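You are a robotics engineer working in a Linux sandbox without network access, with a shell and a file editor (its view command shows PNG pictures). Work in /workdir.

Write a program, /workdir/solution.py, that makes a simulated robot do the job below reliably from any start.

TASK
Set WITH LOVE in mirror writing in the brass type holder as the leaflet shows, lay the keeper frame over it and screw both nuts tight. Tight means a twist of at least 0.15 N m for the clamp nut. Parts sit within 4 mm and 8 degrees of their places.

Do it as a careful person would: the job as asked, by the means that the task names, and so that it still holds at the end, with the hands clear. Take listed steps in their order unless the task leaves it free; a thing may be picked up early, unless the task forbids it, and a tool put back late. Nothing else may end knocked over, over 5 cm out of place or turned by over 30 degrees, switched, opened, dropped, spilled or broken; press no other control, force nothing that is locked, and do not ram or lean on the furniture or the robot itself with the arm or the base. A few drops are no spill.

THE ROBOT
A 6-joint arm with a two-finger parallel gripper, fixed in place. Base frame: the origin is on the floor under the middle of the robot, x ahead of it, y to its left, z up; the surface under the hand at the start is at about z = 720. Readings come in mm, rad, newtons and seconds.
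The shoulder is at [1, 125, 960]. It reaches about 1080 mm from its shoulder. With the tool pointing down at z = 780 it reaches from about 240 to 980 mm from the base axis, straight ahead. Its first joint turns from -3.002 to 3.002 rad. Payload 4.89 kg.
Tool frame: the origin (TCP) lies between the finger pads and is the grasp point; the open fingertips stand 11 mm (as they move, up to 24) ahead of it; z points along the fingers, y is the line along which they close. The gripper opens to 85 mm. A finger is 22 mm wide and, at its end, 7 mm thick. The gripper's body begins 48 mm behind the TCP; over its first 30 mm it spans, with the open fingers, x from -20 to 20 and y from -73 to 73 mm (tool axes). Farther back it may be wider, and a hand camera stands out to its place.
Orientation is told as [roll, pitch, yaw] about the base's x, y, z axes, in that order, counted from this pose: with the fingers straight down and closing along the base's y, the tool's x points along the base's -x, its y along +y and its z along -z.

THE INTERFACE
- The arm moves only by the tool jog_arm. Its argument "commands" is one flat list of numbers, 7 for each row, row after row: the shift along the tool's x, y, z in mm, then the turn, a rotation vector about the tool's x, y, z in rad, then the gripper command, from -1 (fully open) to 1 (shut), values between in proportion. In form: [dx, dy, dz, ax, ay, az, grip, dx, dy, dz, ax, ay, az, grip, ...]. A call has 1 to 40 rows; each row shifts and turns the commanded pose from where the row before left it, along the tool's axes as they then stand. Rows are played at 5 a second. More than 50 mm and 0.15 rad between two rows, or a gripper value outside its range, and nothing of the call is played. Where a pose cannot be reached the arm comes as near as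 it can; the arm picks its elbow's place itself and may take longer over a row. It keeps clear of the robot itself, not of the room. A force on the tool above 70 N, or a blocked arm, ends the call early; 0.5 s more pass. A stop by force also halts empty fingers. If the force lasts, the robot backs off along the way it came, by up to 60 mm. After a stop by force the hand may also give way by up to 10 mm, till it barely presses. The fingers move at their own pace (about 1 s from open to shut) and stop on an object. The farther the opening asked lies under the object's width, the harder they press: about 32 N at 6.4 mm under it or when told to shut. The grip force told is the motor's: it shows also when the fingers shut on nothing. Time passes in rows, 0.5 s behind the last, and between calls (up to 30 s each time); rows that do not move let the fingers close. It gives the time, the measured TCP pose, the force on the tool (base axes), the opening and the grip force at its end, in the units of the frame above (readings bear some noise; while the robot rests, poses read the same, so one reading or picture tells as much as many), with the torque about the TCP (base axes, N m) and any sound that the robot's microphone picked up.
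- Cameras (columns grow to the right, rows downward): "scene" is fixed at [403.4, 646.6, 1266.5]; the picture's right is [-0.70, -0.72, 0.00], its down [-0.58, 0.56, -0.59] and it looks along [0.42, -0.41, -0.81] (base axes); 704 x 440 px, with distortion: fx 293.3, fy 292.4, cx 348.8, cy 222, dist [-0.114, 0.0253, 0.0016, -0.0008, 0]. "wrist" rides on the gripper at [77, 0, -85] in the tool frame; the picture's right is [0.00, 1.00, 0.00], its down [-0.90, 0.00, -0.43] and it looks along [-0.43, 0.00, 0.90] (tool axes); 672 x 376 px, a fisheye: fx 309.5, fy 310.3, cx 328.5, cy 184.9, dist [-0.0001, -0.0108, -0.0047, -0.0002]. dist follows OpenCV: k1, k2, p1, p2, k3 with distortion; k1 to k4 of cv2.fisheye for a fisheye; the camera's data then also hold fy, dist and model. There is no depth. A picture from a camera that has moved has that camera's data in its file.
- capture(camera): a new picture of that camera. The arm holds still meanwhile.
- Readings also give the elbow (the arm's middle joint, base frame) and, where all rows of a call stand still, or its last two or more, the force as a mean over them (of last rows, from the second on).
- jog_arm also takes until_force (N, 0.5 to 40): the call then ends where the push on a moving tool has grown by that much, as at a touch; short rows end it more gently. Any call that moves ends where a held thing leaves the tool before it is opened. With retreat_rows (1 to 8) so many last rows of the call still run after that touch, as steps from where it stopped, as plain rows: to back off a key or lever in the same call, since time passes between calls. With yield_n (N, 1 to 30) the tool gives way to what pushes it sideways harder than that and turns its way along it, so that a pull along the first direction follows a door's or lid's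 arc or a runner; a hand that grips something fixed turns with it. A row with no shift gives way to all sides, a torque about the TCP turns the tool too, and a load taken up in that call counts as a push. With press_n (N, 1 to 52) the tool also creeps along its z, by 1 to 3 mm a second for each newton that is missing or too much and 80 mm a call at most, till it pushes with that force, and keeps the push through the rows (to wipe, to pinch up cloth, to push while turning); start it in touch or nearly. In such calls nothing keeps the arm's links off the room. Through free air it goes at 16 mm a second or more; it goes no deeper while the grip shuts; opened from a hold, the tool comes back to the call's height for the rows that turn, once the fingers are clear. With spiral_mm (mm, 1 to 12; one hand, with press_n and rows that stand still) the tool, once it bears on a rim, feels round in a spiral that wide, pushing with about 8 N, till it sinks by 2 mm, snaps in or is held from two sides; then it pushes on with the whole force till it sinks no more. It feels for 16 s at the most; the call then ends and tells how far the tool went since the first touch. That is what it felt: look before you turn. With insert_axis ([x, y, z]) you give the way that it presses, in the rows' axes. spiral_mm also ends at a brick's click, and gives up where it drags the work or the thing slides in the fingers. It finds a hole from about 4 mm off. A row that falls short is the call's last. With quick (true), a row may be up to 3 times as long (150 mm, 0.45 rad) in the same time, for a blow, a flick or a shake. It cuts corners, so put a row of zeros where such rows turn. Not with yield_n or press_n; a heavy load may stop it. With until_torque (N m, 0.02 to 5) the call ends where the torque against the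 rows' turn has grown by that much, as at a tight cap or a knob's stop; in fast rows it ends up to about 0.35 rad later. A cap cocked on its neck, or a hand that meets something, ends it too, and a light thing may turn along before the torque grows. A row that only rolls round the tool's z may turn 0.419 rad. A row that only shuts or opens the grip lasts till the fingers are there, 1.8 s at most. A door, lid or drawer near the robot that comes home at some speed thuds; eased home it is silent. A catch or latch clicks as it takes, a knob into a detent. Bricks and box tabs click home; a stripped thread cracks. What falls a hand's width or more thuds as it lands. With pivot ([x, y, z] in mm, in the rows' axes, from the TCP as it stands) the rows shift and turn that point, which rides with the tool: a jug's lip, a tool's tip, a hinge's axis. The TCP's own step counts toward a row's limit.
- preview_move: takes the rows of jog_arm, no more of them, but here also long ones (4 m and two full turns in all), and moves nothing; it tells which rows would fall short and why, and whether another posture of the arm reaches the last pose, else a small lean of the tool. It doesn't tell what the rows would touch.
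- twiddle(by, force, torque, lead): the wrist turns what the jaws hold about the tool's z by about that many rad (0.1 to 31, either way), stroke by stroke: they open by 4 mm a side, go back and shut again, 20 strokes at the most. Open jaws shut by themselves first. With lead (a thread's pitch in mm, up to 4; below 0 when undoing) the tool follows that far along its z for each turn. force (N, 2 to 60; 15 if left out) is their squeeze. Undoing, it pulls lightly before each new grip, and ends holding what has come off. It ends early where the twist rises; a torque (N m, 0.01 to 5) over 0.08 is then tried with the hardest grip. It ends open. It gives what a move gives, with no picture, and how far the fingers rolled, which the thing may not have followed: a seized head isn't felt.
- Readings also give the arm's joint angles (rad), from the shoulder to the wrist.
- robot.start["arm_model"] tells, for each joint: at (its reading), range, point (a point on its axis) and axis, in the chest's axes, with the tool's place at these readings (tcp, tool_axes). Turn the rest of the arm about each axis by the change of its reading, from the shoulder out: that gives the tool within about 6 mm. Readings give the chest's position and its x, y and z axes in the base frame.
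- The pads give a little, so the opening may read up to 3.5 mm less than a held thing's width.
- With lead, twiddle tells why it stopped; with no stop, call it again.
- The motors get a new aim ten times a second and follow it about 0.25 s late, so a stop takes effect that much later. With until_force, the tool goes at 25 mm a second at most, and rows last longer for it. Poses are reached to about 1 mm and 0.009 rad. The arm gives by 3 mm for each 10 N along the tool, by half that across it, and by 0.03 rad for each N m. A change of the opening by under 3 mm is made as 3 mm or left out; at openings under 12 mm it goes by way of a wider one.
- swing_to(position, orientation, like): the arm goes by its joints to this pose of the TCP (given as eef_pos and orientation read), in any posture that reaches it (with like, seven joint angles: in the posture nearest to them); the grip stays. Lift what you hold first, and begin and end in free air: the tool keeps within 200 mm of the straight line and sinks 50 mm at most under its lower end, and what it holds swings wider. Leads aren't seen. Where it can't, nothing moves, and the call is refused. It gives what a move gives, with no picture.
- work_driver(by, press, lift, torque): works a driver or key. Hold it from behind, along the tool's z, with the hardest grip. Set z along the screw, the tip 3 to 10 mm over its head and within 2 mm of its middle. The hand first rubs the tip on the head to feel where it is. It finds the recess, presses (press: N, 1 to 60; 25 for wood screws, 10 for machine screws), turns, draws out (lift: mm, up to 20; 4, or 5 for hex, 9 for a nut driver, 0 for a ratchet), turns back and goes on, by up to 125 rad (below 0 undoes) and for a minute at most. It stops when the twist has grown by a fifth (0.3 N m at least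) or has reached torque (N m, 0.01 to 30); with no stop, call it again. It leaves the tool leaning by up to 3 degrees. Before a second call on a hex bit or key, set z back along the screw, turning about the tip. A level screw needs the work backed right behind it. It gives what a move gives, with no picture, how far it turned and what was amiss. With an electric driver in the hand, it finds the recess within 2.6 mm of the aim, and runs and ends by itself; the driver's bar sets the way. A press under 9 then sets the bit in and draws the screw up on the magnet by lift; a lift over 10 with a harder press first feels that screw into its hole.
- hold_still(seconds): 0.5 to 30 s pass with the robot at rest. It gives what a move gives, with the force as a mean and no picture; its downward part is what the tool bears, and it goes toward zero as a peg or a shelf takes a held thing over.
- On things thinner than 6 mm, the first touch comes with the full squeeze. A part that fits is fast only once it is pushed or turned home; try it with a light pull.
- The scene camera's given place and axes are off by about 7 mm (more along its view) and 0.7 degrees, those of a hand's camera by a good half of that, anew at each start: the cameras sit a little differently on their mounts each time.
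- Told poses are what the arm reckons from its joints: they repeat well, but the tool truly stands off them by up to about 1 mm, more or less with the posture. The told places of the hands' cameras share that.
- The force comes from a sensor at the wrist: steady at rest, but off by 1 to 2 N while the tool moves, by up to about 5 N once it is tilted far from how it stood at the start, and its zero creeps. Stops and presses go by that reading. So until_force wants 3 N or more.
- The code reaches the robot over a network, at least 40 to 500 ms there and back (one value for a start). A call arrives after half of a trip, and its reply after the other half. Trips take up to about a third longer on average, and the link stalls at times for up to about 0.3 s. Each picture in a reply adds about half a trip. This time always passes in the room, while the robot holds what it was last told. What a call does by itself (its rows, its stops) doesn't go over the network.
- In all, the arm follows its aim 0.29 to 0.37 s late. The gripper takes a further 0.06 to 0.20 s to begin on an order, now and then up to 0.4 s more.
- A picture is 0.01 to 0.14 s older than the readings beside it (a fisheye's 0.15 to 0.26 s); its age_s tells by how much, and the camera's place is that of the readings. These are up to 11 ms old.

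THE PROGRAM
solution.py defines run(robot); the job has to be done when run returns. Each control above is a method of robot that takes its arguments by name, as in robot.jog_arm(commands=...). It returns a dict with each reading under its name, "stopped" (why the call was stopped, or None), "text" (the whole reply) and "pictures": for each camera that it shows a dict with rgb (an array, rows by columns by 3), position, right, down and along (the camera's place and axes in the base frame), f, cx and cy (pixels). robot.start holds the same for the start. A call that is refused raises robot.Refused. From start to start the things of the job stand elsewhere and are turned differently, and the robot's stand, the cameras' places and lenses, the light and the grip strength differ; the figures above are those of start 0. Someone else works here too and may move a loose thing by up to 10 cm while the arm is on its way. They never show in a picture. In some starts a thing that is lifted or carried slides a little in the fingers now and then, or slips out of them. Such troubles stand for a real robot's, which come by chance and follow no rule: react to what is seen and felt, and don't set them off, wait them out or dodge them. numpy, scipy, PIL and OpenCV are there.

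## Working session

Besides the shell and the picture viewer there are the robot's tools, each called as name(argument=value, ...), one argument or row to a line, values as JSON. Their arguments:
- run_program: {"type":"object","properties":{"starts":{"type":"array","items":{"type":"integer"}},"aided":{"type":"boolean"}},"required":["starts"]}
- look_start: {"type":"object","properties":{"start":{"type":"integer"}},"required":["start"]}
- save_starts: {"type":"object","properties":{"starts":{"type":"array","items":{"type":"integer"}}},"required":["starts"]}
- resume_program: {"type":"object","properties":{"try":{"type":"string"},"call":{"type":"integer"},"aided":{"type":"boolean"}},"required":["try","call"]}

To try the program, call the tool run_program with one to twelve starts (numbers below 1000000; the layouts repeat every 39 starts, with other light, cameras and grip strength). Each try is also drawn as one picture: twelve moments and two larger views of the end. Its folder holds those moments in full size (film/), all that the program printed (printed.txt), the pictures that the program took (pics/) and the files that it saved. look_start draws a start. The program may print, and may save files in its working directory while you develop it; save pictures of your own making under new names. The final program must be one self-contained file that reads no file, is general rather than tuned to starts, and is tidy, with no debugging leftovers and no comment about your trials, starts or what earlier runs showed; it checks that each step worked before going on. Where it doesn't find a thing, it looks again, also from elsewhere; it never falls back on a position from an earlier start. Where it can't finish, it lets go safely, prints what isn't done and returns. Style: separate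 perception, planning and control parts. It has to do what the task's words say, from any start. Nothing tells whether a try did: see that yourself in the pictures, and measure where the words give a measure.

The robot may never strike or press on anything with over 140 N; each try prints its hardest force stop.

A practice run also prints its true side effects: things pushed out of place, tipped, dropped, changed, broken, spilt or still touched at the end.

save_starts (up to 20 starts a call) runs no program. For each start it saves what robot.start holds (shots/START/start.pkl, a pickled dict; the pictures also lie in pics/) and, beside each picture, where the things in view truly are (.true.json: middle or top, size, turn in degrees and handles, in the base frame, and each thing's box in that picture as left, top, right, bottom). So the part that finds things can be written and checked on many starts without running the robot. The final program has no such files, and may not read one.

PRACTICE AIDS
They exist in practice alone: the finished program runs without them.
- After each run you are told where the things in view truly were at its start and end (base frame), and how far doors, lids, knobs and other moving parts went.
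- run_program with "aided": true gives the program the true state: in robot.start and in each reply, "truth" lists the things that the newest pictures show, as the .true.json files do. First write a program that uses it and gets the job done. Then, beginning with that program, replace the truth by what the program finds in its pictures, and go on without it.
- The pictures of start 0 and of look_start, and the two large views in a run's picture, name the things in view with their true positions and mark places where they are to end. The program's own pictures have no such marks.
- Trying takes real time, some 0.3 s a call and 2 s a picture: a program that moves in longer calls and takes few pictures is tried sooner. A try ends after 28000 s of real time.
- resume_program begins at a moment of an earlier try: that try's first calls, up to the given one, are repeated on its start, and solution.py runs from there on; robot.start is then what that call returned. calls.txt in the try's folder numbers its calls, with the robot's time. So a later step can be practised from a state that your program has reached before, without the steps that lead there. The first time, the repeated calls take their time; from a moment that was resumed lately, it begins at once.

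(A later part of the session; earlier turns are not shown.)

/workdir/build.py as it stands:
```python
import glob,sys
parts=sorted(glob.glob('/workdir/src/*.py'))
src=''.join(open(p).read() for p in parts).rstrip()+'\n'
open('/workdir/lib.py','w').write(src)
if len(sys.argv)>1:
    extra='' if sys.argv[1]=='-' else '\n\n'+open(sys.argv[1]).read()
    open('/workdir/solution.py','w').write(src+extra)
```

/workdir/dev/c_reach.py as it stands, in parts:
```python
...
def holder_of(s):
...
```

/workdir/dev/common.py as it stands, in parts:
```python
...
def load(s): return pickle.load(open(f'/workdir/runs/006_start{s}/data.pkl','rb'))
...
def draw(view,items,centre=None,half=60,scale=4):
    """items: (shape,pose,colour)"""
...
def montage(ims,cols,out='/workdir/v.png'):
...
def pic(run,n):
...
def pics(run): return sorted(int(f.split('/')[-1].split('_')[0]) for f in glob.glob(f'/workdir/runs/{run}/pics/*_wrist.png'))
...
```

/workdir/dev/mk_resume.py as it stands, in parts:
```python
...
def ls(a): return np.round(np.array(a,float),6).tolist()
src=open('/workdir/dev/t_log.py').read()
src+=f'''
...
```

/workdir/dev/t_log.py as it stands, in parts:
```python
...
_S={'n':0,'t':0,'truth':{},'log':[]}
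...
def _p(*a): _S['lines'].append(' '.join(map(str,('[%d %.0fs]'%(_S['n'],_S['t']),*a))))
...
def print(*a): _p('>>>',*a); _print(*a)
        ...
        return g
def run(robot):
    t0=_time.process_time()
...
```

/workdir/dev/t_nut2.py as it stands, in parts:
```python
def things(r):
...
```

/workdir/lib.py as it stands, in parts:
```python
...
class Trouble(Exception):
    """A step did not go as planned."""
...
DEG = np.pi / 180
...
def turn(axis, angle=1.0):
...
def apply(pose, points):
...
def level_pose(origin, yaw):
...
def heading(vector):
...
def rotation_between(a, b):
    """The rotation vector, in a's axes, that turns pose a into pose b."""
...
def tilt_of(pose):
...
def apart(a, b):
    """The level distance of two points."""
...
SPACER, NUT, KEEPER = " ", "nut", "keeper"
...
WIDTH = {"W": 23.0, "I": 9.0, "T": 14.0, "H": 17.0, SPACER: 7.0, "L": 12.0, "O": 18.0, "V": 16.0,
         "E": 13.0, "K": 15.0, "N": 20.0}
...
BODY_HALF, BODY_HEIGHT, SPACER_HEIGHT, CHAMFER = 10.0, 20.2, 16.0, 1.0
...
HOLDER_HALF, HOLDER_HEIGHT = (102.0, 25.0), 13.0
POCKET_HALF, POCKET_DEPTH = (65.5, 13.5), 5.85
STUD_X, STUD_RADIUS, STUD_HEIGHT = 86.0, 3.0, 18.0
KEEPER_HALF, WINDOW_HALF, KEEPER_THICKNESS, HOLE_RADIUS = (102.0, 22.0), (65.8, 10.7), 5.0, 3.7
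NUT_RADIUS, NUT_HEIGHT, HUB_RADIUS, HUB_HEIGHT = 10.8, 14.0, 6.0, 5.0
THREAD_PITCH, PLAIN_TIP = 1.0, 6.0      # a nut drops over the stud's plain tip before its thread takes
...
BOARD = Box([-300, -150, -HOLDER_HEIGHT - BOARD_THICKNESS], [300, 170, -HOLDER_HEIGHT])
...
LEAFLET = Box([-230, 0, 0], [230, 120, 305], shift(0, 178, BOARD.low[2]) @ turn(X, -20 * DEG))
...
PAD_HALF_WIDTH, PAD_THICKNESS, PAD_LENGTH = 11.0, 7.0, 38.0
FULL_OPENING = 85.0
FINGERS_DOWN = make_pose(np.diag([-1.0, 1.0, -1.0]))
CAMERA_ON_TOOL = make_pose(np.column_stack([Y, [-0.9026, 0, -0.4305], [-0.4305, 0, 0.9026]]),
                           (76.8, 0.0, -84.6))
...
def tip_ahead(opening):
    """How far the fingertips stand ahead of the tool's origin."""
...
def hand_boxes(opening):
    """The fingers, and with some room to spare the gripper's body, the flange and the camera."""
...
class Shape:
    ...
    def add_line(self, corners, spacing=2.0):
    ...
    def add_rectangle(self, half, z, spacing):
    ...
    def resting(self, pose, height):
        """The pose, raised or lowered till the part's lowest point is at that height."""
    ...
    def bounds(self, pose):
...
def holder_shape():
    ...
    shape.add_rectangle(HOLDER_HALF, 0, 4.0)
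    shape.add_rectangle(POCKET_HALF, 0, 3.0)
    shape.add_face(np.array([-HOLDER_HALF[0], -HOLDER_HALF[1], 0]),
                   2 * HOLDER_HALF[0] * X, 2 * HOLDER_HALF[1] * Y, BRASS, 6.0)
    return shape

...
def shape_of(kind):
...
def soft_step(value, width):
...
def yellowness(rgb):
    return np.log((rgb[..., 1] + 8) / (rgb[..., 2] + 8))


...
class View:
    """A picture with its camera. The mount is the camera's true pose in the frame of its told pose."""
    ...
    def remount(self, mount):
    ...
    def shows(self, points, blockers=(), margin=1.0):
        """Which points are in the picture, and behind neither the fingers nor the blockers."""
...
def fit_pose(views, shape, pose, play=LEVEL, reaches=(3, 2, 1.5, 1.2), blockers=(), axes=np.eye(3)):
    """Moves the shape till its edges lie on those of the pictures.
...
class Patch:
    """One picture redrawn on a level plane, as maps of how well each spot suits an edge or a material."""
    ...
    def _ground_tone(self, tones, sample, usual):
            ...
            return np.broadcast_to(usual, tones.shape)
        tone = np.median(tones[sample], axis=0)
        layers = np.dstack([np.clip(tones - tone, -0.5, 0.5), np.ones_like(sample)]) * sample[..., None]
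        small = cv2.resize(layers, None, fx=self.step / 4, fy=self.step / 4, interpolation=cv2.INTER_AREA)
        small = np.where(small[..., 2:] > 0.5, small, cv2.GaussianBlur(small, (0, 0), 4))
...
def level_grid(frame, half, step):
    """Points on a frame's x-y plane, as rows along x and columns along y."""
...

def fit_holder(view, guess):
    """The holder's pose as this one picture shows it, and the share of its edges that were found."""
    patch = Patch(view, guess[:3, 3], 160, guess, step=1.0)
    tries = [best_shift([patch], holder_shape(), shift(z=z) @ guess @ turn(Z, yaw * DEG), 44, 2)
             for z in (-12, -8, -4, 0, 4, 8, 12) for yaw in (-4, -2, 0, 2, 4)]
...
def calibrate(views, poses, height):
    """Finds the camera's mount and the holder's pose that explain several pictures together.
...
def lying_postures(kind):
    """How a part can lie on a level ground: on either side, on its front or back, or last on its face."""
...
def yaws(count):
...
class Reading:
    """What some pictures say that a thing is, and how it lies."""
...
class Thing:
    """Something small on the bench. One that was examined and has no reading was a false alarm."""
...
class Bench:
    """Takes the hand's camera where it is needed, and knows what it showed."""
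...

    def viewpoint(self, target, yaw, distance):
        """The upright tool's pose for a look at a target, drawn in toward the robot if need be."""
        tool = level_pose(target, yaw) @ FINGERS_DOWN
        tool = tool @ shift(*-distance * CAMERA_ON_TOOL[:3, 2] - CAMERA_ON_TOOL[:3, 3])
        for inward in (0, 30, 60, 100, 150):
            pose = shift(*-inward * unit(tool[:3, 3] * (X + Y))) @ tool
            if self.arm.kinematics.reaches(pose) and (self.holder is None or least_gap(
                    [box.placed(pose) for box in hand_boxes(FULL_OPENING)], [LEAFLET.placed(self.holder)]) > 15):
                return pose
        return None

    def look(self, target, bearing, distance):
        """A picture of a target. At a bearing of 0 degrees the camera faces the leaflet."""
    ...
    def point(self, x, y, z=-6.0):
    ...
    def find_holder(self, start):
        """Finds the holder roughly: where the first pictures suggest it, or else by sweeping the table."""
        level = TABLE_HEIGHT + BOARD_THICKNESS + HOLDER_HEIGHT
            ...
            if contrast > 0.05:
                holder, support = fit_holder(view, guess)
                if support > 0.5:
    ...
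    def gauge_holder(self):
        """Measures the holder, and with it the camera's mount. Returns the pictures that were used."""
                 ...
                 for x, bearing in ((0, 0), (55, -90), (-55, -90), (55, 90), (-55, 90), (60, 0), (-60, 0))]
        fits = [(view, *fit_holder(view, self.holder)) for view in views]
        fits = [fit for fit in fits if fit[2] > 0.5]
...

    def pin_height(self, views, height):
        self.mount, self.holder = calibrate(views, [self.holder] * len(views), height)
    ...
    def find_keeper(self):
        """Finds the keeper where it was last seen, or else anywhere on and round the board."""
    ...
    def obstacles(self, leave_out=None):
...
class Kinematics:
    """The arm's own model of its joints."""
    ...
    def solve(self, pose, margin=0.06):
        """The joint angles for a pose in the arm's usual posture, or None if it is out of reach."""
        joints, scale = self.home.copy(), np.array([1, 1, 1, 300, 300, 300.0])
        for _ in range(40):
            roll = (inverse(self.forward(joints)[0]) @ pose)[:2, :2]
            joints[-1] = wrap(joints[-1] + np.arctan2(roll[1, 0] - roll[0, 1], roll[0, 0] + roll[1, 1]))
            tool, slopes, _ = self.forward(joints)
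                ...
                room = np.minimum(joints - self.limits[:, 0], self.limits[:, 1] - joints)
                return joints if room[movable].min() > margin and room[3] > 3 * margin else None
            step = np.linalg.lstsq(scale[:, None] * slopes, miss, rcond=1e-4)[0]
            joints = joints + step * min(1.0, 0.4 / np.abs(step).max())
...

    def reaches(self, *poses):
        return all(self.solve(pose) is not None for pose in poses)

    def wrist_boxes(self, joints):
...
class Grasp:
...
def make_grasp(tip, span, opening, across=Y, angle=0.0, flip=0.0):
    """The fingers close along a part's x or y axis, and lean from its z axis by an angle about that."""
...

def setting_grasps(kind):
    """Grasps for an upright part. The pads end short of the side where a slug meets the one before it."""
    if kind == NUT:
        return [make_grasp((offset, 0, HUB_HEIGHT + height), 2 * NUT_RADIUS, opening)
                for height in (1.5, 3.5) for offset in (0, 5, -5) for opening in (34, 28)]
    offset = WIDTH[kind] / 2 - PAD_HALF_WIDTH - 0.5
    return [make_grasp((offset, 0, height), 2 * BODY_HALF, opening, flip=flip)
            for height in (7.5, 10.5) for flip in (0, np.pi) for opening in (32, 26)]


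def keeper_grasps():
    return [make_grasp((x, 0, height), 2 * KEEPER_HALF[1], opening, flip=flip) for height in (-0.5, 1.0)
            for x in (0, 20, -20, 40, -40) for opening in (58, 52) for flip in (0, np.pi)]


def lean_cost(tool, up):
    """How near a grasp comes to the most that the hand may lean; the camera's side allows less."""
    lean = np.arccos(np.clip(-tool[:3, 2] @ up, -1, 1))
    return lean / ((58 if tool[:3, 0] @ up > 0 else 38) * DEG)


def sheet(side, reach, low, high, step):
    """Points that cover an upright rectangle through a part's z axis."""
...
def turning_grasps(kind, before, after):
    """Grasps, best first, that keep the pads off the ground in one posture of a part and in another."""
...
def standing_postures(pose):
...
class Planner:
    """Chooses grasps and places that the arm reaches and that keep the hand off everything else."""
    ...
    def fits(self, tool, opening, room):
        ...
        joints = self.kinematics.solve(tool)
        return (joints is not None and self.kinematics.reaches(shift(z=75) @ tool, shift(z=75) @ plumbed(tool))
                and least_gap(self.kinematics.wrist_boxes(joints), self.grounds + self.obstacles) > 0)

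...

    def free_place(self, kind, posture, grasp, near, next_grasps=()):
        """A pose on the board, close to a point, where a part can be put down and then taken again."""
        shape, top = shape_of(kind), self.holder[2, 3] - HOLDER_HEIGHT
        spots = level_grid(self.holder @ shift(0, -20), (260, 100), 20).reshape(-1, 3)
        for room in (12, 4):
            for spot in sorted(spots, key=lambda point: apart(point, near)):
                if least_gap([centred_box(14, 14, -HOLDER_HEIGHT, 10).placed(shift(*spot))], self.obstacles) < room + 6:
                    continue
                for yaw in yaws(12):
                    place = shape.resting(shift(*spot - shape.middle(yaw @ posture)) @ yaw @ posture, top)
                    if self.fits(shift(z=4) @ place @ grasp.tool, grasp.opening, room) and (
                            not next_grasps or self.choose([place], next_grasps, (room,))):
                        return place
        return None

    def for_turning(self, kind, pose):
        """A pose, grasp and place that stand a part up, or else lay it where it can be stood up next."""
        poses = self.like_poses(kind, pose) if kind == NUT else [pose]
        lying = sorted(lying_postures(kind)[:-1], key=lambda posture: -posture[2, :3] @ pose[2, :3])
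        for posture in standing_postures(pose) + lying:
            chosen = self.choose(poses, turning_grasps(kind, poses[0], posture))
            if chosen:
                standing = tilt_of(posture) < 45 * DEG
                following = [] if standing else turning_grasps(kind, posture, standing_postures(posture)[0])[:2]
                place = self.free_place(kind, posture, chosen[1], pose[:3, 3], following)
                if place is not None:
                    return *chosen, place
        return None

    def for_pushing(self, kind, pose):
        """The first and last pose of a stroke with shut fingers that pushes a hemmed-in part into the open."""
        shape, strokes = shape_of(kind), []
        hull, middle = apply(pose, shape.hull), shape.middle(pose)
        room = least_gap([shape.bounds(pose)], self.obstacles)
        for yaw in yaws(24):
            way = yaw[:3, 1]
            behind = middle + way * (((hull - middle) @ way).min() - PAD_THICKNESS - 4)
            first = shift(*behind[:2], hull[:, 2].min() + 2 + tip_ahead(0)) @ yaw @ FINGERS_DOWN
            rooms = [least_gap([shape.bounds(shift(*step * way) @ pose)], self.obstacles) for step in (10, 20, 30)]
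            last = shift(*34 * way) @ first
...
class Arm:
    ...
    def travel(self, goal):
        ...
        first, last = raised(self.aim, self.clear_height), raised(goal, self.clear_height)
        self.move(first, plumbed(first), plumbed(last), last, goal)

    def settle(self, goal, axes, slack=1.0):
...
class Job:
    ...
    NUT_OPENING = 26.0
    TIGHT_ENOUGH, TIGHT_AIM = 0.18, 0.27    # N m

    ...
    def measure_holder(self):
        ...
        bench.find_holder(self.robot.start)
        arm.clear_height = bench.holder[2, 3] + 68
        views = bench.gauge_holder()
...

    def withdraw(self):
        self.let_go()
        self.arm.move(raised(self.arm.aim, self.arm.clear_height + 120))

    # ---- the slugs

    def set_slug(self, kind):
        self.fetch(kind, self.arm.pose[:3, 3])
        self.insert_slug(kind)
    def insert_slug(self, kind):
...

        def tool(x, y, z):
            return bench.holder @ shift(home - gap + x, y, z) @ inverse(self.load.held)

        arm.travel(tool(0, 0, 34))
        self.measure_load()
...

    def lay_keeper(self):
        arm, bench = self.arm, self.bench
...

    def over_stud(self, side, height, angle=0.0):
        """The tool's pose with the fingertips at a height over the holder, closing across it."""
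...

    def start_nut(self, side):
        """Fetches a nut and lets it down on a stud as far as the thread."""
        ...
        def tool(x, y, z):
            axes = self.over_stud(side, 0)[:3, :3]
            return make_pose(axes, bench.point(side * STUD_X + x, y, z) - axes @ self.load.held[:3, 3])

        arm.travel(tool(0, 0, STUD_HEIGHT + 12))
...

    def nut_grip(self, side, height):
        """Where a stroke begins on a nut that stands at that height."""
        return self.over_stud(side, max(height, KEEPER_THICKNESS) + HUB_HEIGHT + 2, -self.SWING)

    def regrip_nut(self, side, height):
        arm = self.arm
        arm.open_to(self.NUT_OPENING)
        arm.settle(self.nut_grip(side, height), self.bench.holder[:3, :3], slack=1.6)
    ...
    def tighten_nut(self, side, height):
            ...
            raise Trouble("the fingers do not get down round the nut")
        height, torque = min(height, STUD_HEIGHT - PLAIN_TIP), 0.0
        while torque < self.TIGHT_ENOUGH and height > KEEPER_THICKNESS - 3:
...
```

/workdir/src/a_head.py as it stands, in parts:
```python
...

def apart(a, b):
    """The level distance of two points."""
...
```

View /workdir/v.png

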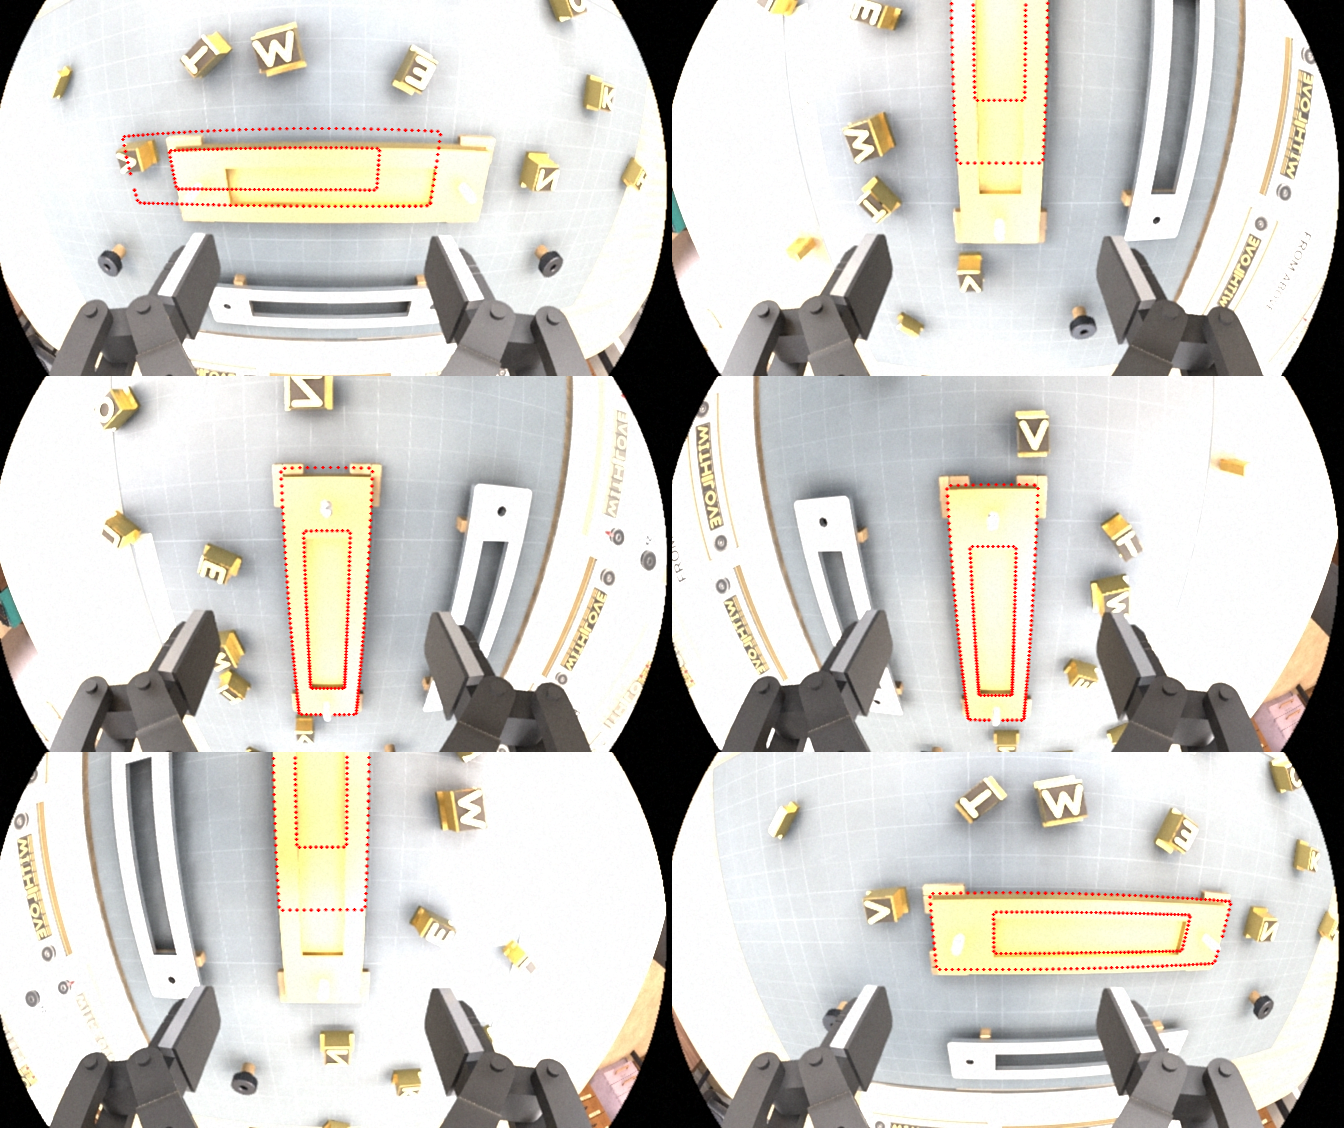

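```bash
cd /workdir && cat > dev/sub.py <<'EOF'
def sub(path, old, new, count=1):
    path='/workdir/'+path
    s=open(path).read()
    assert old in s, (path, old[:70])
    open(path,'w').write(s.replace(old,new,count))
def between(path, a, b, new):
    path='/workdir/'+path
    s=open(path).read(); i=s.index(a); j=s.index(b,i) if b else len(s)
    open(path,'w').write(s[:i]+new+s[j:])
K,V,D,B,E,F,G,T=['src/b_kit.py','src/c_vision.py','src/d_find.py','src/dz_bench.py','src/e_plan.py','src/f_control.py','src/g_job.py','dev/t_log.py']
EOF
cd dev && python3 - <<'EOF'
from sub import *
sub(V,'''        tone = np.median(tones[sample], axis=0)
''','''        tone = np.median(tones[sample], axis=0)
        sample = sample & (tones[..., 0] < tone[0] + 0.25)
''')
sub(D,'''def fit_holder(view, guess):''','''def fit_holder(view, guess, reach):''')
sub(D,"turn(Z, yaw * DEG), 44, 2)","turn(Z, yaw * DEG), reach, 2)")
sub(B,"holder, support = fit_holder(view, guess)","holder, support = fit_holder(view, guess, 44)")
between(B,'''        fits = [(view, *fit_holder(view, self.holder)) for view in views]''','''    def pin_height''','''        for reach in (20, 4):
            fits = [(view, *fit_holder(view, self.holder, reach)) for view in views]
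            middle = np.median([pose[:3, 3] for _, pose, _ in fits], axis=0)
            good = [(view, pose) for view, pose, support in fits if support > 0.45 and apart(pose[:3, 3], middle) < 14]
            if len(good) < 4:
                raise Trouble("the type holder cannot be measured")
            self.mount, self.holder = calibrate(*zip(*good), self.holder[2, 3])
            for view in views:
                view.remount(self.mount)
        return [view for view, _ in good]

''')
EOF
cd .. && python3 build.py && cat > dev/c_tmp.py <<'EOF'
from c_reach import *
import lib
for run in sys.argv[1:]:
    P=pics(run); s=int(run.split('start')[1])
    L=open(f'/workdir/runs/{run}/full.txt').read().split('holder rough ')[1].split('\n')[0].replace('[','').replace(']','').split()
    b=Bench(None); b.holder=level_pose([float(x) for x in L[:3]],float(L[3])*DEG)
    it=iter([View(pic(run,n),None,85) for n in P[2:9]])
    b.look=lambda *a: next(it)
    t=time.time(); vs=b.gauge_holder()
    print(run,len(vs),b.holder[:3,3],holder_of(s)[:2,3],'%.2f'%(heading(b.holder[:3,0])/DEG),b.mount[:3,3],1000*rotation_between(np.eye(4),b.mount),[round(fit_pose([v],holder_shape(),b.holder,(.01,)*3+(1e-4,)*3,(1.5,))[1],2) for v in vs],'%.1fs'%(time.time()-t))
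EOF
cd dev && python3 c_tmp.py 023_start5 023_start6 023_start13 023_start18 023_start21; grep -h "mount" ../runs/023*/full.txt
python3 - <<'EOF'
import pickle,glob,numpy as np
r=[]
for f in glob.glob('/workdir/shots/*/start.pkl'):
    p=pickle.load(open(f,'rb'))['pictures']['wrist']['rgb'][60:250,150:520]
    r.append((round(float((p.min(2)>245).mean()),2),int(np.median(p)),int(f.split('/')[-2])))
r.sort(); print(r[-12:]); print(sorted((b,s) for a,b,s in r)[:10])
EOF
```

```text
023_start5 7 [740.2  524.47 743.  ] [739.22 527.22] -44.97 [0.92 3.35 7.99] [ 5.62  9.87 -4.63] [0.13, 0.48, 0.44, 0.65, 0.52, 0.11, 0.12] 2.4s
023_start6 7 [702.95 420.26 743.  ] [703. 421.] -45.00 [ 1.24  1.15 10.39] [-5.45  3.91 -4.49] [0.89, 0.83, 0.94, 0.92, 0.93, 0.86, 0.89] 2.4s
023_start13 7 [703.31 491.22 743.  ] [704. 491.] -44.88 [ 0.86 -4.98  9.29] [-10.52  11.74   2.42] [0.85, 0.99, 0.97, 0.98, 0.95, 0.88, 0.91] 2.3s
023_start18 7 [596.93 457.21 743.  ] [597. 456.] -44.73 [ 3.75  1.14 11.86] [1.94 2.21 3.33] [0.76, 0.9, 0.95, 0.94, 0.96, 0.78, 0.81] 2.3s
023_start21 7 [561.69 562.22 743.  ] [562. 562.] -44.93 [-1.69  1.08  0.44] [-3.75  2.79 -2.01] [0.85, 0.95, 0.98, 0.98, 0.9, 0.92, 0.98] 2.4s
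[21 44s] holder [703.3 491.2 743.3] -44.88 mount [ 0.9 -4.9  9.1] [-10.5  11.7   2.4]
[21 41s] holder [596.9 457.2 743.8] -44.73 mount [ 3.8  1.5 11.2] [1.9 2.2 3.3]
[21 50s] holder [561.7 562.2 743.5] -44.93 mount [-1.7  1.3  0. ] [-3.8  2.8 -2. ]
[21 44s] holder [739.  526.3 744.1] -45.05 mount [18.1  9.8  9.3] [ 14.9 -81.6 -47.2]
[21 46s] holder [703.  420.3 743.3] -45.00 mount [ 1.2  1.3 10.2] [-5.5  3.9 -4.5]
[(0.0, 183, 31), (0.0, 183, 114), (0.0, 187, 4), (0.0, 187, 24), (0.0, 188, 3), (0.0, 189, 44), (0.0, 189, 127), (0.0, 192, 33), (0.0, 193, 11), (0.0, 196, 29), (0.0, 199, 124), (0.92, 255, 5)]
[(108, 134), (109, 120), (113, 35), (114, 102), (115, 100), (116, 135), (117, 101), (121, 22), (122, 19), (123, 0)]
```

```bash
cd /workdir && cat > dev/c_tmp2.py <<'EOF'
from c_reach import *
run='023_start5'; P=pics(run)
H0=level_pose([740.9,522.3,743],-45.5*DEG)
V=[View(pic(run,n),None,85) for n in P[2:9]]
fits=[fit_holder(v,H0,20) for v in V]
for p,s in fits: print(p[:3,3],heading(p[:3,0])/DEG,tilt_of(p)/DEG,s)
ims=[]
for k in (0,5):
    v=V[k]; ims+=[draw(v,[(holder_shape(),fits[k][0],(0,0,255))],apply(H0,[60,0,0]),half=110,scale=3)[150:520]]
    pa=Patch(v,H0[:3,3],160,H0,step=1.0)
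    e=pa.sharp[:8].max(0); im=np.dstack([pa.sharp[8]*127+128,e*200+50,e*200+50]).clip(0,255).astype(np.uint8)
    ims+=[cv2.resize(im[50:270,50:270],(370,370))]
montage(ims,2)
EOF
cd dev && python3 c_tmp2.py
```

```text
[738.14 513.5  758.1 ] -45.63396346244741 0.5036143530749766 0.6242955923080444
[719.82 542.3  747.46] -45.315337030525804 0.06840769324547553 0.6148501038551331
[731.93 529.15 747.74] -45.439613408448324 0.4192416790229628 0.7318572998046875
[744.75 525.08 748.31] -45.56384220773558 0.11239856244903891 0.8156161904335022
[768.66 499.18 746.82] -45.57345177266451 0.22344726417228872 0.6945972442626953
[736.16 520.43 747.6 ] -45.71295234178221 0.7477455441160795 0.5235152244567871
[739.23 522.44 745.53] -45.401443226892304 0.8219500876341534 0.6046290993690491
```

View /workdir/v.png

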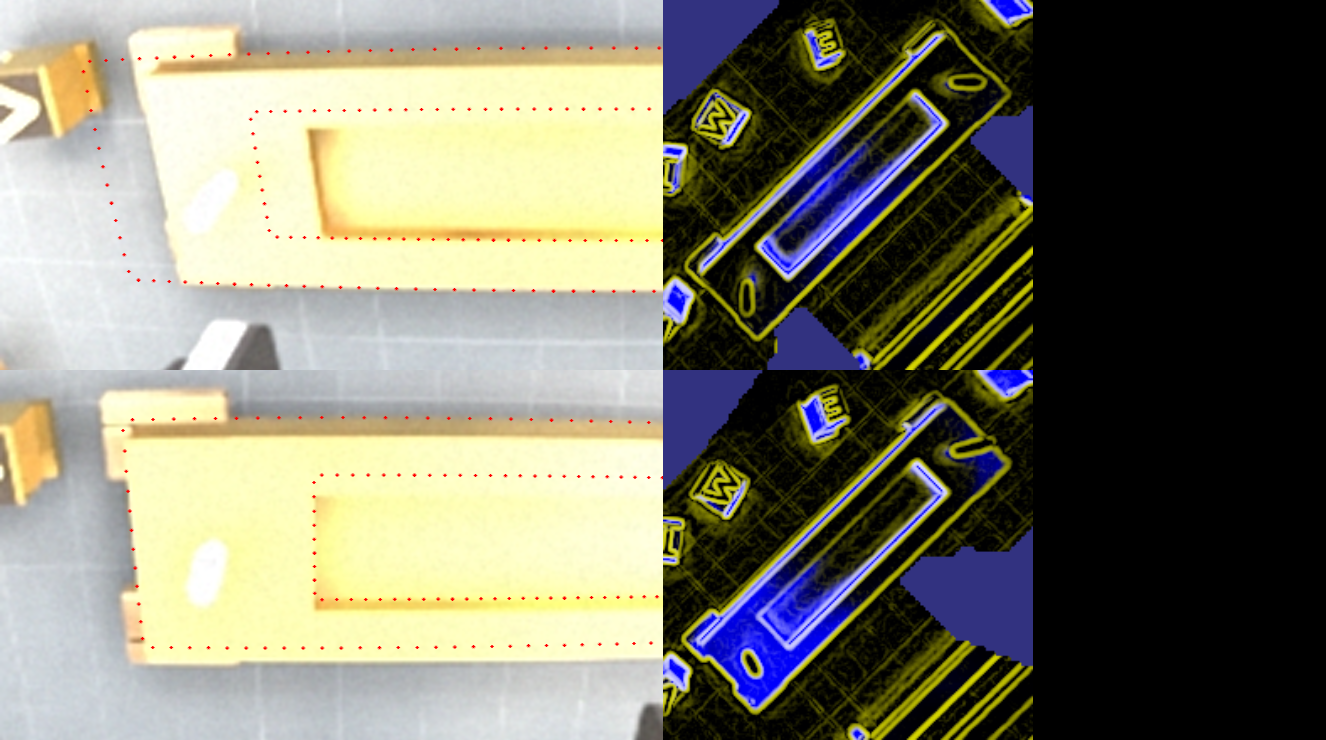

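```bash
cd /workdir/dev && python3 - <<'EOF'
from sub import *
sub(V,'''    return np.log((rgb[..., 1] + 8) / (rgb[..., 2] + 8))
''','''    """How far green exceeds blue; where green is burnt out, the true excess is greater than it shows."""
    return np.log((rgb[..., 1] + 8) / (rgb[..., 2] + 8)) * (1 + soft_step(rgb[..., 1] - 246, 5))
''')
sub(K,'''    shape.add_rectangle(POCKET_HALF, 0, 3.0)
''','''    shape.add_rectangle(POCKET_HALF, 0, 3.0)
    for y in (-HOLDER_HALF[1], HOLDER_HALF[1]):
        shape.add_line([(-80, y, -HOLDER_HEIGHT), (80, y, -HOLDER_HEIGHT)], 8.0)
''')
EOF
cd .. && python3 build.py && cd dev && python3 c_tmp.py 023_start5 023_start6 023_start13 023_start18 023_start21; cat c_id.py | head -40
```

```text
023_start5 7 [739.03 526.3  743.  ] [739.22 527.22] -45.03 [2.71 0.75 3.93] [ 0.42  0.31 -8.12] [0.68, 0.73, 0.77, 0.83, 0.71, 0.66, 0.65] 2.4s
023_start6 7 [702.95 420.26 743.  ] [703. 421.] -45.00 [ 1.24  1.13 10.44] [-5.65  3.91 -4.52] [0.89, 0.84, 0.93, 0.93, 0.93, 0.86, 0.89] 2.4s
023_start13 7 [703.31 491.22 743.  ] [704. 491.] -44.88 [ 0.85 -4.99  9.29] [-10.58  11.83   2.57] [0.85, 0.99, 0.97, 0.98, 0.95, 0.87, 0.91] 2.5s
023_start18 7 [596.93 457.21 743.  ] [597. 456.] -44.73 [ 3.76  1.19 11.79] [2.33 2.21 3.32] [0.79, 0.9, 0.93, 0.93, 0.96, 0.79, 0.81] 2.5s
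023_start21 7 [561.69 562.21 743.  ] [562. 562.] -44.93 [-1.69  1.05  0.48] [-3.94  2.79 -2.  ] [0.85, 0.95, 0.98, 0.98, 0.9, 0.92, 0.98] 2.5s
from common import *
cal=pickle.load(open('dev/cal.pkl','rb'))
rng=np.random.default_rng(0)
ims=[]
for s in map(int,sys.argv[1:]):
    d=load(s); m,h=cal[s]
    views=[View(e['pic'],m,85) for e in d[5:10]]
    bl=[centred_box(102,25,-13,0).placed(h)]
    T={}
    for e in d[5:10]: T.update(e['truth'])
    for n,t in T.items():
        k=kind_of(n)
        if not k: continue
        c=np.array(t['centre'],float)+[*rng.normal(0,2.5,2),0]; c[2]=h[2,3]-6
        vs=[v for v in views if v.shows(c+np.array([[20,0,0],[-20,0,0],[0,20,0],[0,-20,0]]),bl).all()]
        vs=sorted(vs,key=lambda v:np.linalg.norm(v.eye-c))[:2]
        if not vs: print(s,k,'unseen'); continue
        t0=time.time()
        R=Examiner(vs,c,h,bl).upright(list(WIDTH))
        b=R[0]; o=[r for r in R if r.kind!=b.kind or abs(np.sin(heading(r.pose[:3,0])-heading(b.pose[:3,0])))>0.3 or (b.kind not in'IHO N' and r.pose[:3,0]@b.pose[:3,0]<0)]
        dy=wrap(heading(b.pose[:3,0])-t['yaw']*DEG)/DEG
        if k in 'IHO N': dy=(dy+90)%180-90
        ok=b.kind==k and abs(dy)<4
        print(s,repr(k),'T%d'%t['tilt'],len(vs),'->',repr(b.kind),'ok ' if ok else 'BAD','dy %.1f'%dy,b.pose[:2,3]-t['centre'][:2],'s %.0f q %.2f sup %.2f'%(b.score,b.quality,b.support),'next',(o[0].kind,'%.2f'%(o[0].score/b.score)) if o else '','%.1fs'%(time.time()-t0))
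```

```bash
cd /workdir && cat > dev/b_nut.py <<'EOF'
def body(job):
    arm=job.arm; arm.grip=1.0; rb=job.robot
    def yaw():
        r=rb.capture(camera='wrist'); return [(t['yaw'],t['centre'][2]) for t in _S.get('all',[]) if t['name']=='clamp nut' and t['centre'][2]>752]
    def stroke(tag,h=5,step=0.07,n=15,still=0):
        job.regrip_nut(1,h); w=arm.opening; arm.tare(); tr=[]
        for i in range(n):
            arm._play([[0,0,0,0,0,step,1.0]]+arm._still(still)); tr.append('%.2f'%arm.moment[2])
        _p(tag,'w',w,arm.opening,'F',arm.squeeze,' '.join(tr),yaw())
    _p(yaw())
    for i in range(4): stroke('plain')
    stroke('still',still=2)
    for i in range(2):
        job.regrip_nut(1,5); arm.roll(0.5)
        r=rb.twiddle(by=0.4,force=60,torque=0.3,lead=1); _p('TW',r['text'].replace('\n',' | ')); arm._read(r); arm.aim=arm.pose; _p(yaw())
    stroke('after')
EOF
python3 dev/mk_resume.py 023_start18 dev/b_nut.py; sed -n 515,545p runs/023_start18/calls.txt | tr '\n' ';'
```

```text
515 999.9 s jog_arm;516 1001.0 s jog_arm;517 1003.5 s jog_arm;518 1004.7 s jog_arm;519 1006.6 s jog_arm;520 1008.2 s jog_arm;521 1010.7 s jog_arm;522 1012.0 s jog_arm;523 1013.8 s jog_arm;524 1015.5 s jog_arm;525 1018.0 s jog_arm;526 1019.2 s jog_arm;527 1021.1 s jog_arm;528 1022.1 s jog_arm;529 1024.6 s jog_arm;530 1025.9 s jog_arm;531 1027.8 s jog_arm;532 1029.0 s jog_arm;533 1031.5 s jog_arm;534 1032.8 s jog_arm;535 1035.4 s jog_arm;536 1036.5 s jog_arm;537 1039.2 s jog_arm;538 1040.2 s jog_arm;539 1041.2 s jog_arm;540 1042.2 s jog_arm;541 1043.3 s jog_arm;542 1044.4 s jog_arm;543 1045.6 s jog_arm;544 1046.5 s jog_arm;545 1047.4 s jog_arm;
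```

resume_program(
  try="023_start18",
  call=536,
  aided=true,
)

```text
start 18: the program ran to its end; ended at 1180 s after 133 calls; force stops 0; side effects: ft nut1 is still touched; picture: runs/024_start18/film.png
truly, at the start (base frame, mm): letter w slug middle [468.0, 345.0, 731.0], turned 3.0 degrees; letter i slug middle [611.0, 323.0, 741.0], turned -102.0 degrees; letter t slug middle [520.0, 411.0, 741.0], turned -113.0 degrees; letter h slug middle [585.0, 280.0, 741.0], turned -81.0 degrees; spacer slug middle [636.0, 234.0, 738.0], turned -158.0 degrees; letter l slug middle [481.0, 453.0, 741.0], turned -34.0 degrees; letter o slug middle [320.0, 633.0, 732.0], turned -145.0 degrees; letter v slug middle [706.0, 157.0, 741.0], turned 142.0 degrees; letter e slug middle [761.0, 212.0, 741.0], turned 162.0 degrees; keeper frame middle [675.0, 534.0, 742.0], turned -45.0 degrees; clamp nut middle [512.0, 640.0, 749.0], turned -45.0 degrees; clamp nut middle [781.0, 372.0, 749.0], turned -45.0 degrees; letter k slug middle [403.0, 545.0, 741.0], turned -45.0 degrees; letter n slug middle [484.0, 555.0, 741.0], turned -45.0 degrees; type holder middle [597.0, 456.0, 745.0], turned -45.0 degrees; type kit board middle [604.0, 463.0, 733.0], turned -45.0 degrees
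truly, at the end (base frame, mm): letter w slug middle [636.0, 418.0, 749.0], turned -45.0 degrees; letter i slug middle [625.0, 429.0, 749.0], turned 135.0 degrees; letter t slug middle [617.0, 438.0, 749.0], turned -45.0 degrees; letter h slug middle [606.0, 448.0, 749.0], turned 135.0 degrees; spacer slug middle [597.0, 457.0, 746.0], turned 135.0 degrees; letter l slug middle [590.0, 464.0, 749.0], turned -45.0 degrees; letter o slug middle [580.0, 474.0, 749.0], turned -45.0 degrees; letter v slug middle [568.0, 486.0, 749.0], turned -45.0 degrees; letter e slug middle [558.0, 497.0, 749.0], turned -45.0 degrees; keeper frame middle [598.0, 457.0, 746.0], turned -45.0 degrees; clamp nut middle [512.0, 640.0, 749.0], turned -45.0 degrees; clamp nut middle [659.0, 395.0, 756.0], turned 88.0 degrees; type holder middle [598.0, 456.0, 745.0], turned -45.0 degrees; type kit board middle [604.0, 463.0, 733.0], turned -45.0 degrees; letter n slug middle [484.0, 555.0, 741.0], turned -45.0 degrees; foil type leaflet middle [805.0, 646.0, 853.0], turned -46.0 degrees
```

```bash
cd /workdir; cut -c1-900 runs/024_start18/full.txt
```

```text
[1 0s] [(106.0, 756.0)]
[21 1056s] plain w 22.0 22.0 F 21.8 0.15 0.14 0.09 0.07 0.05 -0.01 0.10 0.15 0.22 0.25 0.17 0.14 0.14 0.12 0.05 [(93.0, 756.0)]
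[41 1074s] plain w 20.9 22.0 F 22.1 0.22 0.20 0.16 0.15 0.13 0.09 0.04 -0.01 0.07 0.22 0.21 0.18 0.15 0.14 0.08 [(91.0, 756.0)]
[61 1093s] plain w 21.2 22.0 F 21.6 0.19 0.23 0.21 0.18 0.16 0.13 0.07 0.04 0.06 0.17 0.25 0.22 0.10 0.13 0.12 [(90.0, 756.0)]
[81 1113s] plain w 21.2 22.0 F 21.8 0.19 0.28 0.23 0.17 0.19 0.11 0.07 0.05 0.03 0.14 0.23 0.22 0.18 0.15 0.11 [(89.0, 756.0)]
[101 1138s] still w 21.2 22.0 F 22.0 0.14 0.24 0.20 0.21 0.10 0.08 0.05 0.03 -0.01 0.11 0.21 0.18 0.15 0.14 0.08 [(88.0, 756.0)]
[106 1150s] TW t: 1150.0 | eef_pos: [657.9, 396.1, 780.2] | orientation: [0.002, 0.004, -1.157] | ft_force: [0.2, 0.2, 0.0] | mean force: [0.05, 0.33, 0.1] | moment: [-0.06, 0.03, -0.01] | grip_width: 32.8 | gripper_force: 0.1 | joint angles: [0.396, 0.771, 0.0, 1.468, 2.239, 1.567, 1.553] | elbow: [331.2, 121.0, 1265.0] | chest position: [-0.1, 0.1, 960.2] | chest axes: [[1.0, 0.0, 0.0], [0.0, 1.0, 0.0], [0.0, 0.0, 1.0]] | fingers rolled: 0.401 | strokes: 1
[107 1150s] [(88.0, 756.0)]
[112 1161s] TW t: 1161.2 | eef_pos: [657.9, 396.1, 780.1] | orientation: [0.0, -0.003, -1.159] | ft_force: [-0.2, 0.3, 0.4] | mean force: [-0.31, 0.37, 0.29] | moment: [-0.07, 0.01, 0.01] | grip_width: 32.8 | gripper_force: 0.1 | joint angles: [0.398, 0.771, 0.0, 1.466, 2.238, 1.574, 1.557] | elbow: [330.8, 122.0, 1263.8] | chest position: [-0.1, 0.1, 960.2] | chest axes: [[1.0, 0.0, 0.0], [0.0, 1.0, 0.0], [0.0, 0.0, 1.0]] | fingers rolled: 0.401 | strokes: 1
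[113 1161s] [(88.0, 756.0)]
[133 1180s] after w 21.2 22.0 F 21.4 0.14 0.24 0.22 0.22 0.20 0.13 0.06 0.09 0.05 0.09 0.25 0.25 0.24 0.20 0.18 [(88.0, 756.0)]
[133 1180s] cpu 1
```

```bash
cd /workdir/dev && python3 - <<'EOF'
from sub import *
# ---- kinematics
sub(E,'''                return joints if room[movable].min() > margin and room[3] > 3 * margin else None
''','''                clear = room[movable].min() > margin and room[3] > 3 * margin and joints[1] > margin - 0.4
                return joints if clear else None
''')
sub(E,'''        """The joint angles for a pose in the arm's usual posture, or None if it is out of reach."""
''','''        """The joint angles for a pose in the arm's usual posture, or None if it is out of reach.

        The elbow is not quite stretched, nor does the upper arm lean back toward the robot's body.
        """
''')
sub(E,'''    def reaches(self, *poses):
        return all(self.solve(pose) is not None for pose in poses)
''','''    def reaches(self, pose):
        return self.solve(pose) is not None

    def upright_near(self, pose):
        """The pose with the fingers straight down, drawn in toward the robot if need be."""
        poses = [drawn_in(plumbed(pose), inward) for inward in (0, 30, 60, 100)]
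        return next(filter(self.reaches, poses), pose)
''')
sub('src/a_head.py','''def apart(a, b):''','''def drawn_in(pose, distance):
    """The pose, moved level toward the robot."""
    return shift(*-distance * unit(pose[:3, 3] * (X + Y))) @ pose


def apart(a, b):''')
sub(F,'''        self.move(first, plumbed(first), plumbed(last), last, goal)
''','''        self.move(first, self.kinematics.upright_near(first), self.kinematics.upright_near(last), last, goal)
''')
sub(E,'''        return (joints is not None and self.kinematics.reaches(shift(z=75) @ tool, shift(z=75) @ plumbed(tool))
''','''        return (joints is not None and self.kinematics.reaches(raised(above, self.holder[2, 3] + CLEAR_HEIGHT))
''')
sub(K,'''FULL_OPENING = 85.0
''','''FULL_OPENING = 85.0
CLEAR_HEIGHT = 68.0     # of the tool over the holder, at which it carries a part across the bench
''')
sub(G,"bench.holder[2, 3] + 68","bench.holder[2, 3] + CLEAR_HEIGHT")

# ---- viewpoints
between(B,'''    def viewpoint(self''','''    def look(self''','''    def viewpoint(self, target, yaw, distance):
        """The tool's pose for a look at a target: upright, or for a far one leaning out and drawn in."""
        upright = turn(Z, yaw) @ FINGERS_DOWN @ shift(*-distance * CAMERA_ON_TOOL[:3, 2] - CAMERA_ON_TOOL[:3, 3])
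        for lean, inward in ((0, 0), (6, 0), (12, 0), (14, 30), (14, 70), (14, 120)):
            pose = drawn_in(shift(*target) @ turn(unit(np.cross(target, Z)), lean * DEG) @ upright, inward)
            if self.arm.kinematics.reaches(pose) and (self.holder is None or least_gap(
                    [box.placed(pose) for box in hand_boxes(FULL_OPENING)], [LEAFLET.placed(self.holder)]) > 15):
                return pose
        return None

''')

# ---- grasps
between(E,'''def setting_grasps(kind):''','''def lean_cost''','''def setting_grasps(kind):
    """Grasps for an upright part, best first. The pads end short of where a slug meets the one before it."""
    if kind == KEEPER:
        return [make_grasp((x, 0, height), 2 * KEEPER_HALF[1], opening, flip=flip) for height in (-0.5, 1.0)
                for x in (0, 20, -20, 40, -40) for opening in (58, 52) for flip in (0, np.pi)]
    if kind == NUT:
        return [make_grasp((offset, 0, HUB_HEIGHT + height), 2 * NUT_RADIUS, opening, angle=lean * DEG)
                for lean in (0, 8, -8, 16, -16) for height in (1.5, 3.5) for offset in (0, 5, -5) for opening in (34, 28)]
    offset = WIDTH[kind] / 2 - PAD_HALF_WIDTH - 0.5
    return [make_grasp((offset, 0, height), 2 * BODY_HALF, opening, flip=flip)
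            for height in (7.5, 10.5) for flip in (0, np.pi) for opening in (32, 26)]


def bar_grasps():
    """Grasps by one of the keeper's long bars, with a finger in its window and the hand leaning across."""
    span, middle = KEEPER_HALF[1] - WINDOW_HALF[1], (KEEPER_HALF[1] + WINDOW_HALF[1]) / 2
    square = make_grasp((0, 0, 0), span, span).tool
    return [Grasp(shift(0, side * middle, height) @ turn(X, -side * lean * DEG) @ square @ turn(Z, flip), span, span + 9)
            for lean in (0, 6, 9, 12, 16) for height in (-1.5, 1.0, 2.5) for side in (-1, 1) for flip in (0, np.pi)]


''')
between(E,'''    def free_place(self''','''    def for_pushing''','''    def free_place(self, kind, posture, grasp, near, next_grasps=()):
        """A pose on the board, close to a point, where a part can be put down and then taken again."""
        shape, top = shape_of(kind), self.holder[2, 3] - HOLDER_HEIGHT
        spots = level_grid(self.holder @ shift(0, -20), (260, 100), 20).reshape(-1, 3)
        turns = [level_pose((0, 0, 0), heading(self.holder[:3, 0])) @ yaw @ posture for yaw in yaws(12)]
        for room in (12, 4):
            for spot in sorted(spots, key=lambda point: apart(point, near)):
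                if least_gap([centred_box(10, 10, -HOLDER_HEIGHT, 10).placed(shift(*spot))], self.obstacles) < room + 6:
                    continue
                for axes in turns:
                    place = shape.resting(shift(*spot - shape.middle(axes)) @ axes, top)
                    if (least_gap([shape.bounds(place)], self.obstacles) > room + 4
                            and BOARD.placed(self.holder).under(shape.bounds(place).corners()).all()
                            and self.fits(shift(z=4) @ place @ grasp.tool, grasp.opening, room)
                            and (not next_grasps or self.choose([place], next_grasps, (room,)))):
                        return place
        return None

    def for_moving(self, kind, poses, posture, grasps):
        """A pose, grasp and place to bring a part into a posture from which it can be taken further."""
        chosen = self.choose(poses, grasps)
        if chosen is None:
            return None
        if tilt_of(posture) < 45 * DEG:
            following = setting_grasps(kind)[::20] if kind == KEEPER else []
        else:
            following = turning_grasps(kind, posture, standing_postures(posture)[0])[:2]
        place = self.free_place(kind, posture, chosen[1], poses[0][:3, 3], following)
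        return None if place is None else (*chosen, place)

    def for_turning(self, kind, pose):
        """A move that stands a part up, or else lays it where it can be stood up next."""
        poses = self.like_poses(kind, pose) if kind == NUT else [pose]
        lying = sorted(lying_postures(kind)[:-1], key=lambda posture: -posture[2, :3] @ pose[2, :3])
        plans = (self.for_moving(kind, poses, posture, turning_grasps(kind, poses[0], posture))
                 for posture in standing_postures(pose) + lying)
        return next(filter(None, plans), None)

''')

# ---- job
between(G,'''    def lay_keeper(self):''','''        def tool(x, y, z):
            return bench.holder @ shift(x, y, z) @ inverse(self.load.held)

        arm.travel(tool(0, 0, 30))''','''    def fetch_keeper(self):
        """Takes the keeper across its width; from where that cannot be done, it is first moved by one bar."""
        for _ in range(3):
            self.arm.open_to(FULL_OPENING)
            pose, planner = self.bench.find_keeper(), self.planner(KEEPER)
            if chosen := planner.for_setting(KEEPER, pose):
                return self.take(KEEPER, *chosen)
            plan = planner.for_moving(KEEPER, [pose], np.eye(4), bar_grasps())
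            if plan is None:
                break
            self.take(KEEPER, *plan[:2])
            self.put_down(plan[2])
        raise Trouble("there is no room to take it")

    def lay_keeper(self):
        arm, bench = self.arm, self.bench
        self.fetch_keeper()

''')
sub(G,'''            axes = self.over_stud(side, 0)[:3, :3]
            return make_pose(axes, bench.point(side * STUD_X + x, y, z) - axes @ self.load.held[:3, 3])
''','''            return bench.holder @ shift(side * STUD_X + x, y, z) @ turn(Z, np.pi) @ inverse(self.load.held)
''')
between(G,'''    def over_stud(self''','''    def start_nut''','')
between(G,'''    def nut_grip(self''','''    def regrip_nut''','''    def nut_grip(self, side, height):
        """The tool's pose where a stroke begins, on a nut that stands at that height over the holder."""
        tips = max(height, KEEPER_THICKNESS) + HUB_HEIGHT + 2
        return (self.bench.holder @ shift(side * STUD_X, 0, tips + tip_ahead(2 * NUT_RADIUS))
                @ FINGERS_DOWN @ turn(Z, -self.SWING))

''')
between(G,'''        height, torque = min(height''','''def run(robot)''','''        twists = []
        for level in np.arange(min(height, STUD_HEIGHT - PLAIN_TIP), KEEPER_THICKNESS - 3, -descent):
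            self.regrip_nut(side, level)
            if arm.roll(2 * self.SWING, until_torque=0.12):
                self.regrip_nut(side, level)
                twists.append(self.final_twist())
                if twists[-1] > self.TIGHT_AIM or sum(twist > self.TIGHT_ENOUGH for twist in twists) >= 3:
                    break
        return max(twists, default=0.0)

    def final_twist(self):
        """Turns the nut on in small steps till the torque is ample or the pads slide. Returns its peak."""
        arm, peak = self.arm, 0.0
        arm.tare()
        for _ in range(round(2 * self.SWING / 0.07)):
            before = arm.moment[2]
            arm.roll(0.07)
            peak = max(peak, (before + arm.moment[2]) / 2)
            if peak > self.TIGHT_AIM:
                break
        return peak


''')
sub(G,"TIGHT_ENOUGH, TIGHT_AIM = 0.18, 0.27","TIGHT_ENOUGH, TIGHT_AIM = 0.19, 0.29")
between(G,'''    def withdraw(self):''','''    # ---- the slugs''','''    def withdraw(self):
        self.let_go()
        try:
            self.arm.travel(self.arm.kinematics.upright_near(raised(self.arm.aim, self.arm.clear_height + 100)))
        except Trouble as trouble:
            print(f"While withdrawing: {trouble}.")

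''')
EOF
cd .. && python3 build.py dev/t_log.py && cat > dev/c_tmp.py <<'EOF'
from c_reach import *
for s in (5,8,13,15,4,0):
    st=pickle.load(open(f'/workdir/shots/{s}/start.pkl','rb')); K=Kinematics(st); H=holder_of(s)
    b=Bench(None); b.holder=H; b.keeper=H@shift(0,110,-3.5)
    b.things=[Thing(None,Reading(k,H@shift(*p),0,0,0)) for k,p in (('K',(-200,-75,-13)),('N',(-150,-10,-13)),(NUT,(190,70,-1)),(NUT,(-190,70,-1)))]
    t=time.time()
    pl=Planner(K,H,b.obstacles(KEEPER))
    c=pl.for_setting(KEEPER,b.keeper)
    if c is None:
        m=pl.for_moving(KEEPER,[b.keeper],np.eye(4),bar_grasps())
        print(s,'move',m and (m[1].tool[:3,3],180-tilt_of(m[1].tool)/DEG,(inverse(H)@m[2])[:3,3],heading((inverse(H)@m[2])[:3,0])/DEG))
    else: print(s,'keeper direct',c[1].tool[:3,3])
    for th in b.things[2:]:
        c=Planner(K,H,b.obstacles(th)).for_setting(NUT,th.reading.pose)
        print('   nut',c and (180-tilt_of(c[1].tool)/DEG,heading((inverse(H)@c[0])[:3,0])/DEG,c[1].opening))
    print('  %.1fs'%(time.time()-t))
EOF
cd dev && python3 c_tmp.py
```

```text
5 move None
   nut (np.float64(16.0), np.float64(-135.0), 34)
   nut (np.float64(7.999999999999972), np.float64(-45.0), 34)
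  11.9s
8 move (array([  0.  , -16.35,  22.78]), np.float64(0.0), array([   0., -100.,  -13.]), np.float64(5.81353709964777e-16))
   nut (np.float64(7.999999999999972), np.float64(-135.0), 34)
   nut (np.float64(0.0), np.float64(5.81353709964777e-16), 34)
  3.6s
13 keeper direct [-20.     0.    21.55]
   nut (np.float64(7.999999999999972), np.float64(180.0), 34)
   nut (np.float64(0.0), np.float64(5.81353709964777e-16), 34)
  0.7s
15 keeper direct [ 0.    0.   21.55]
   nut (np.float64(0.0), np.float64(5.81353709964777e-16), 34)
   nut (np.float64(0.0), np.float64(5.81353709964777e-16), 34)
  0.0s
4 keeper direct [-20.     0.    21.55]
   nut (np.float64(0.0), np.float64(-135.0), 34)
   nut (np.float64(0.0), np.float64(5.81353709964777e-16), 34)
  0.2s
0 keeper direct [ 0.    0.   21.55]
   nut (np.float64(0.0), np.float64(5.81353709964777e-16), 34)
   nut (np.float64(0.0), np.float64(5.81353709964777e-16), 34)
  0.0s
```

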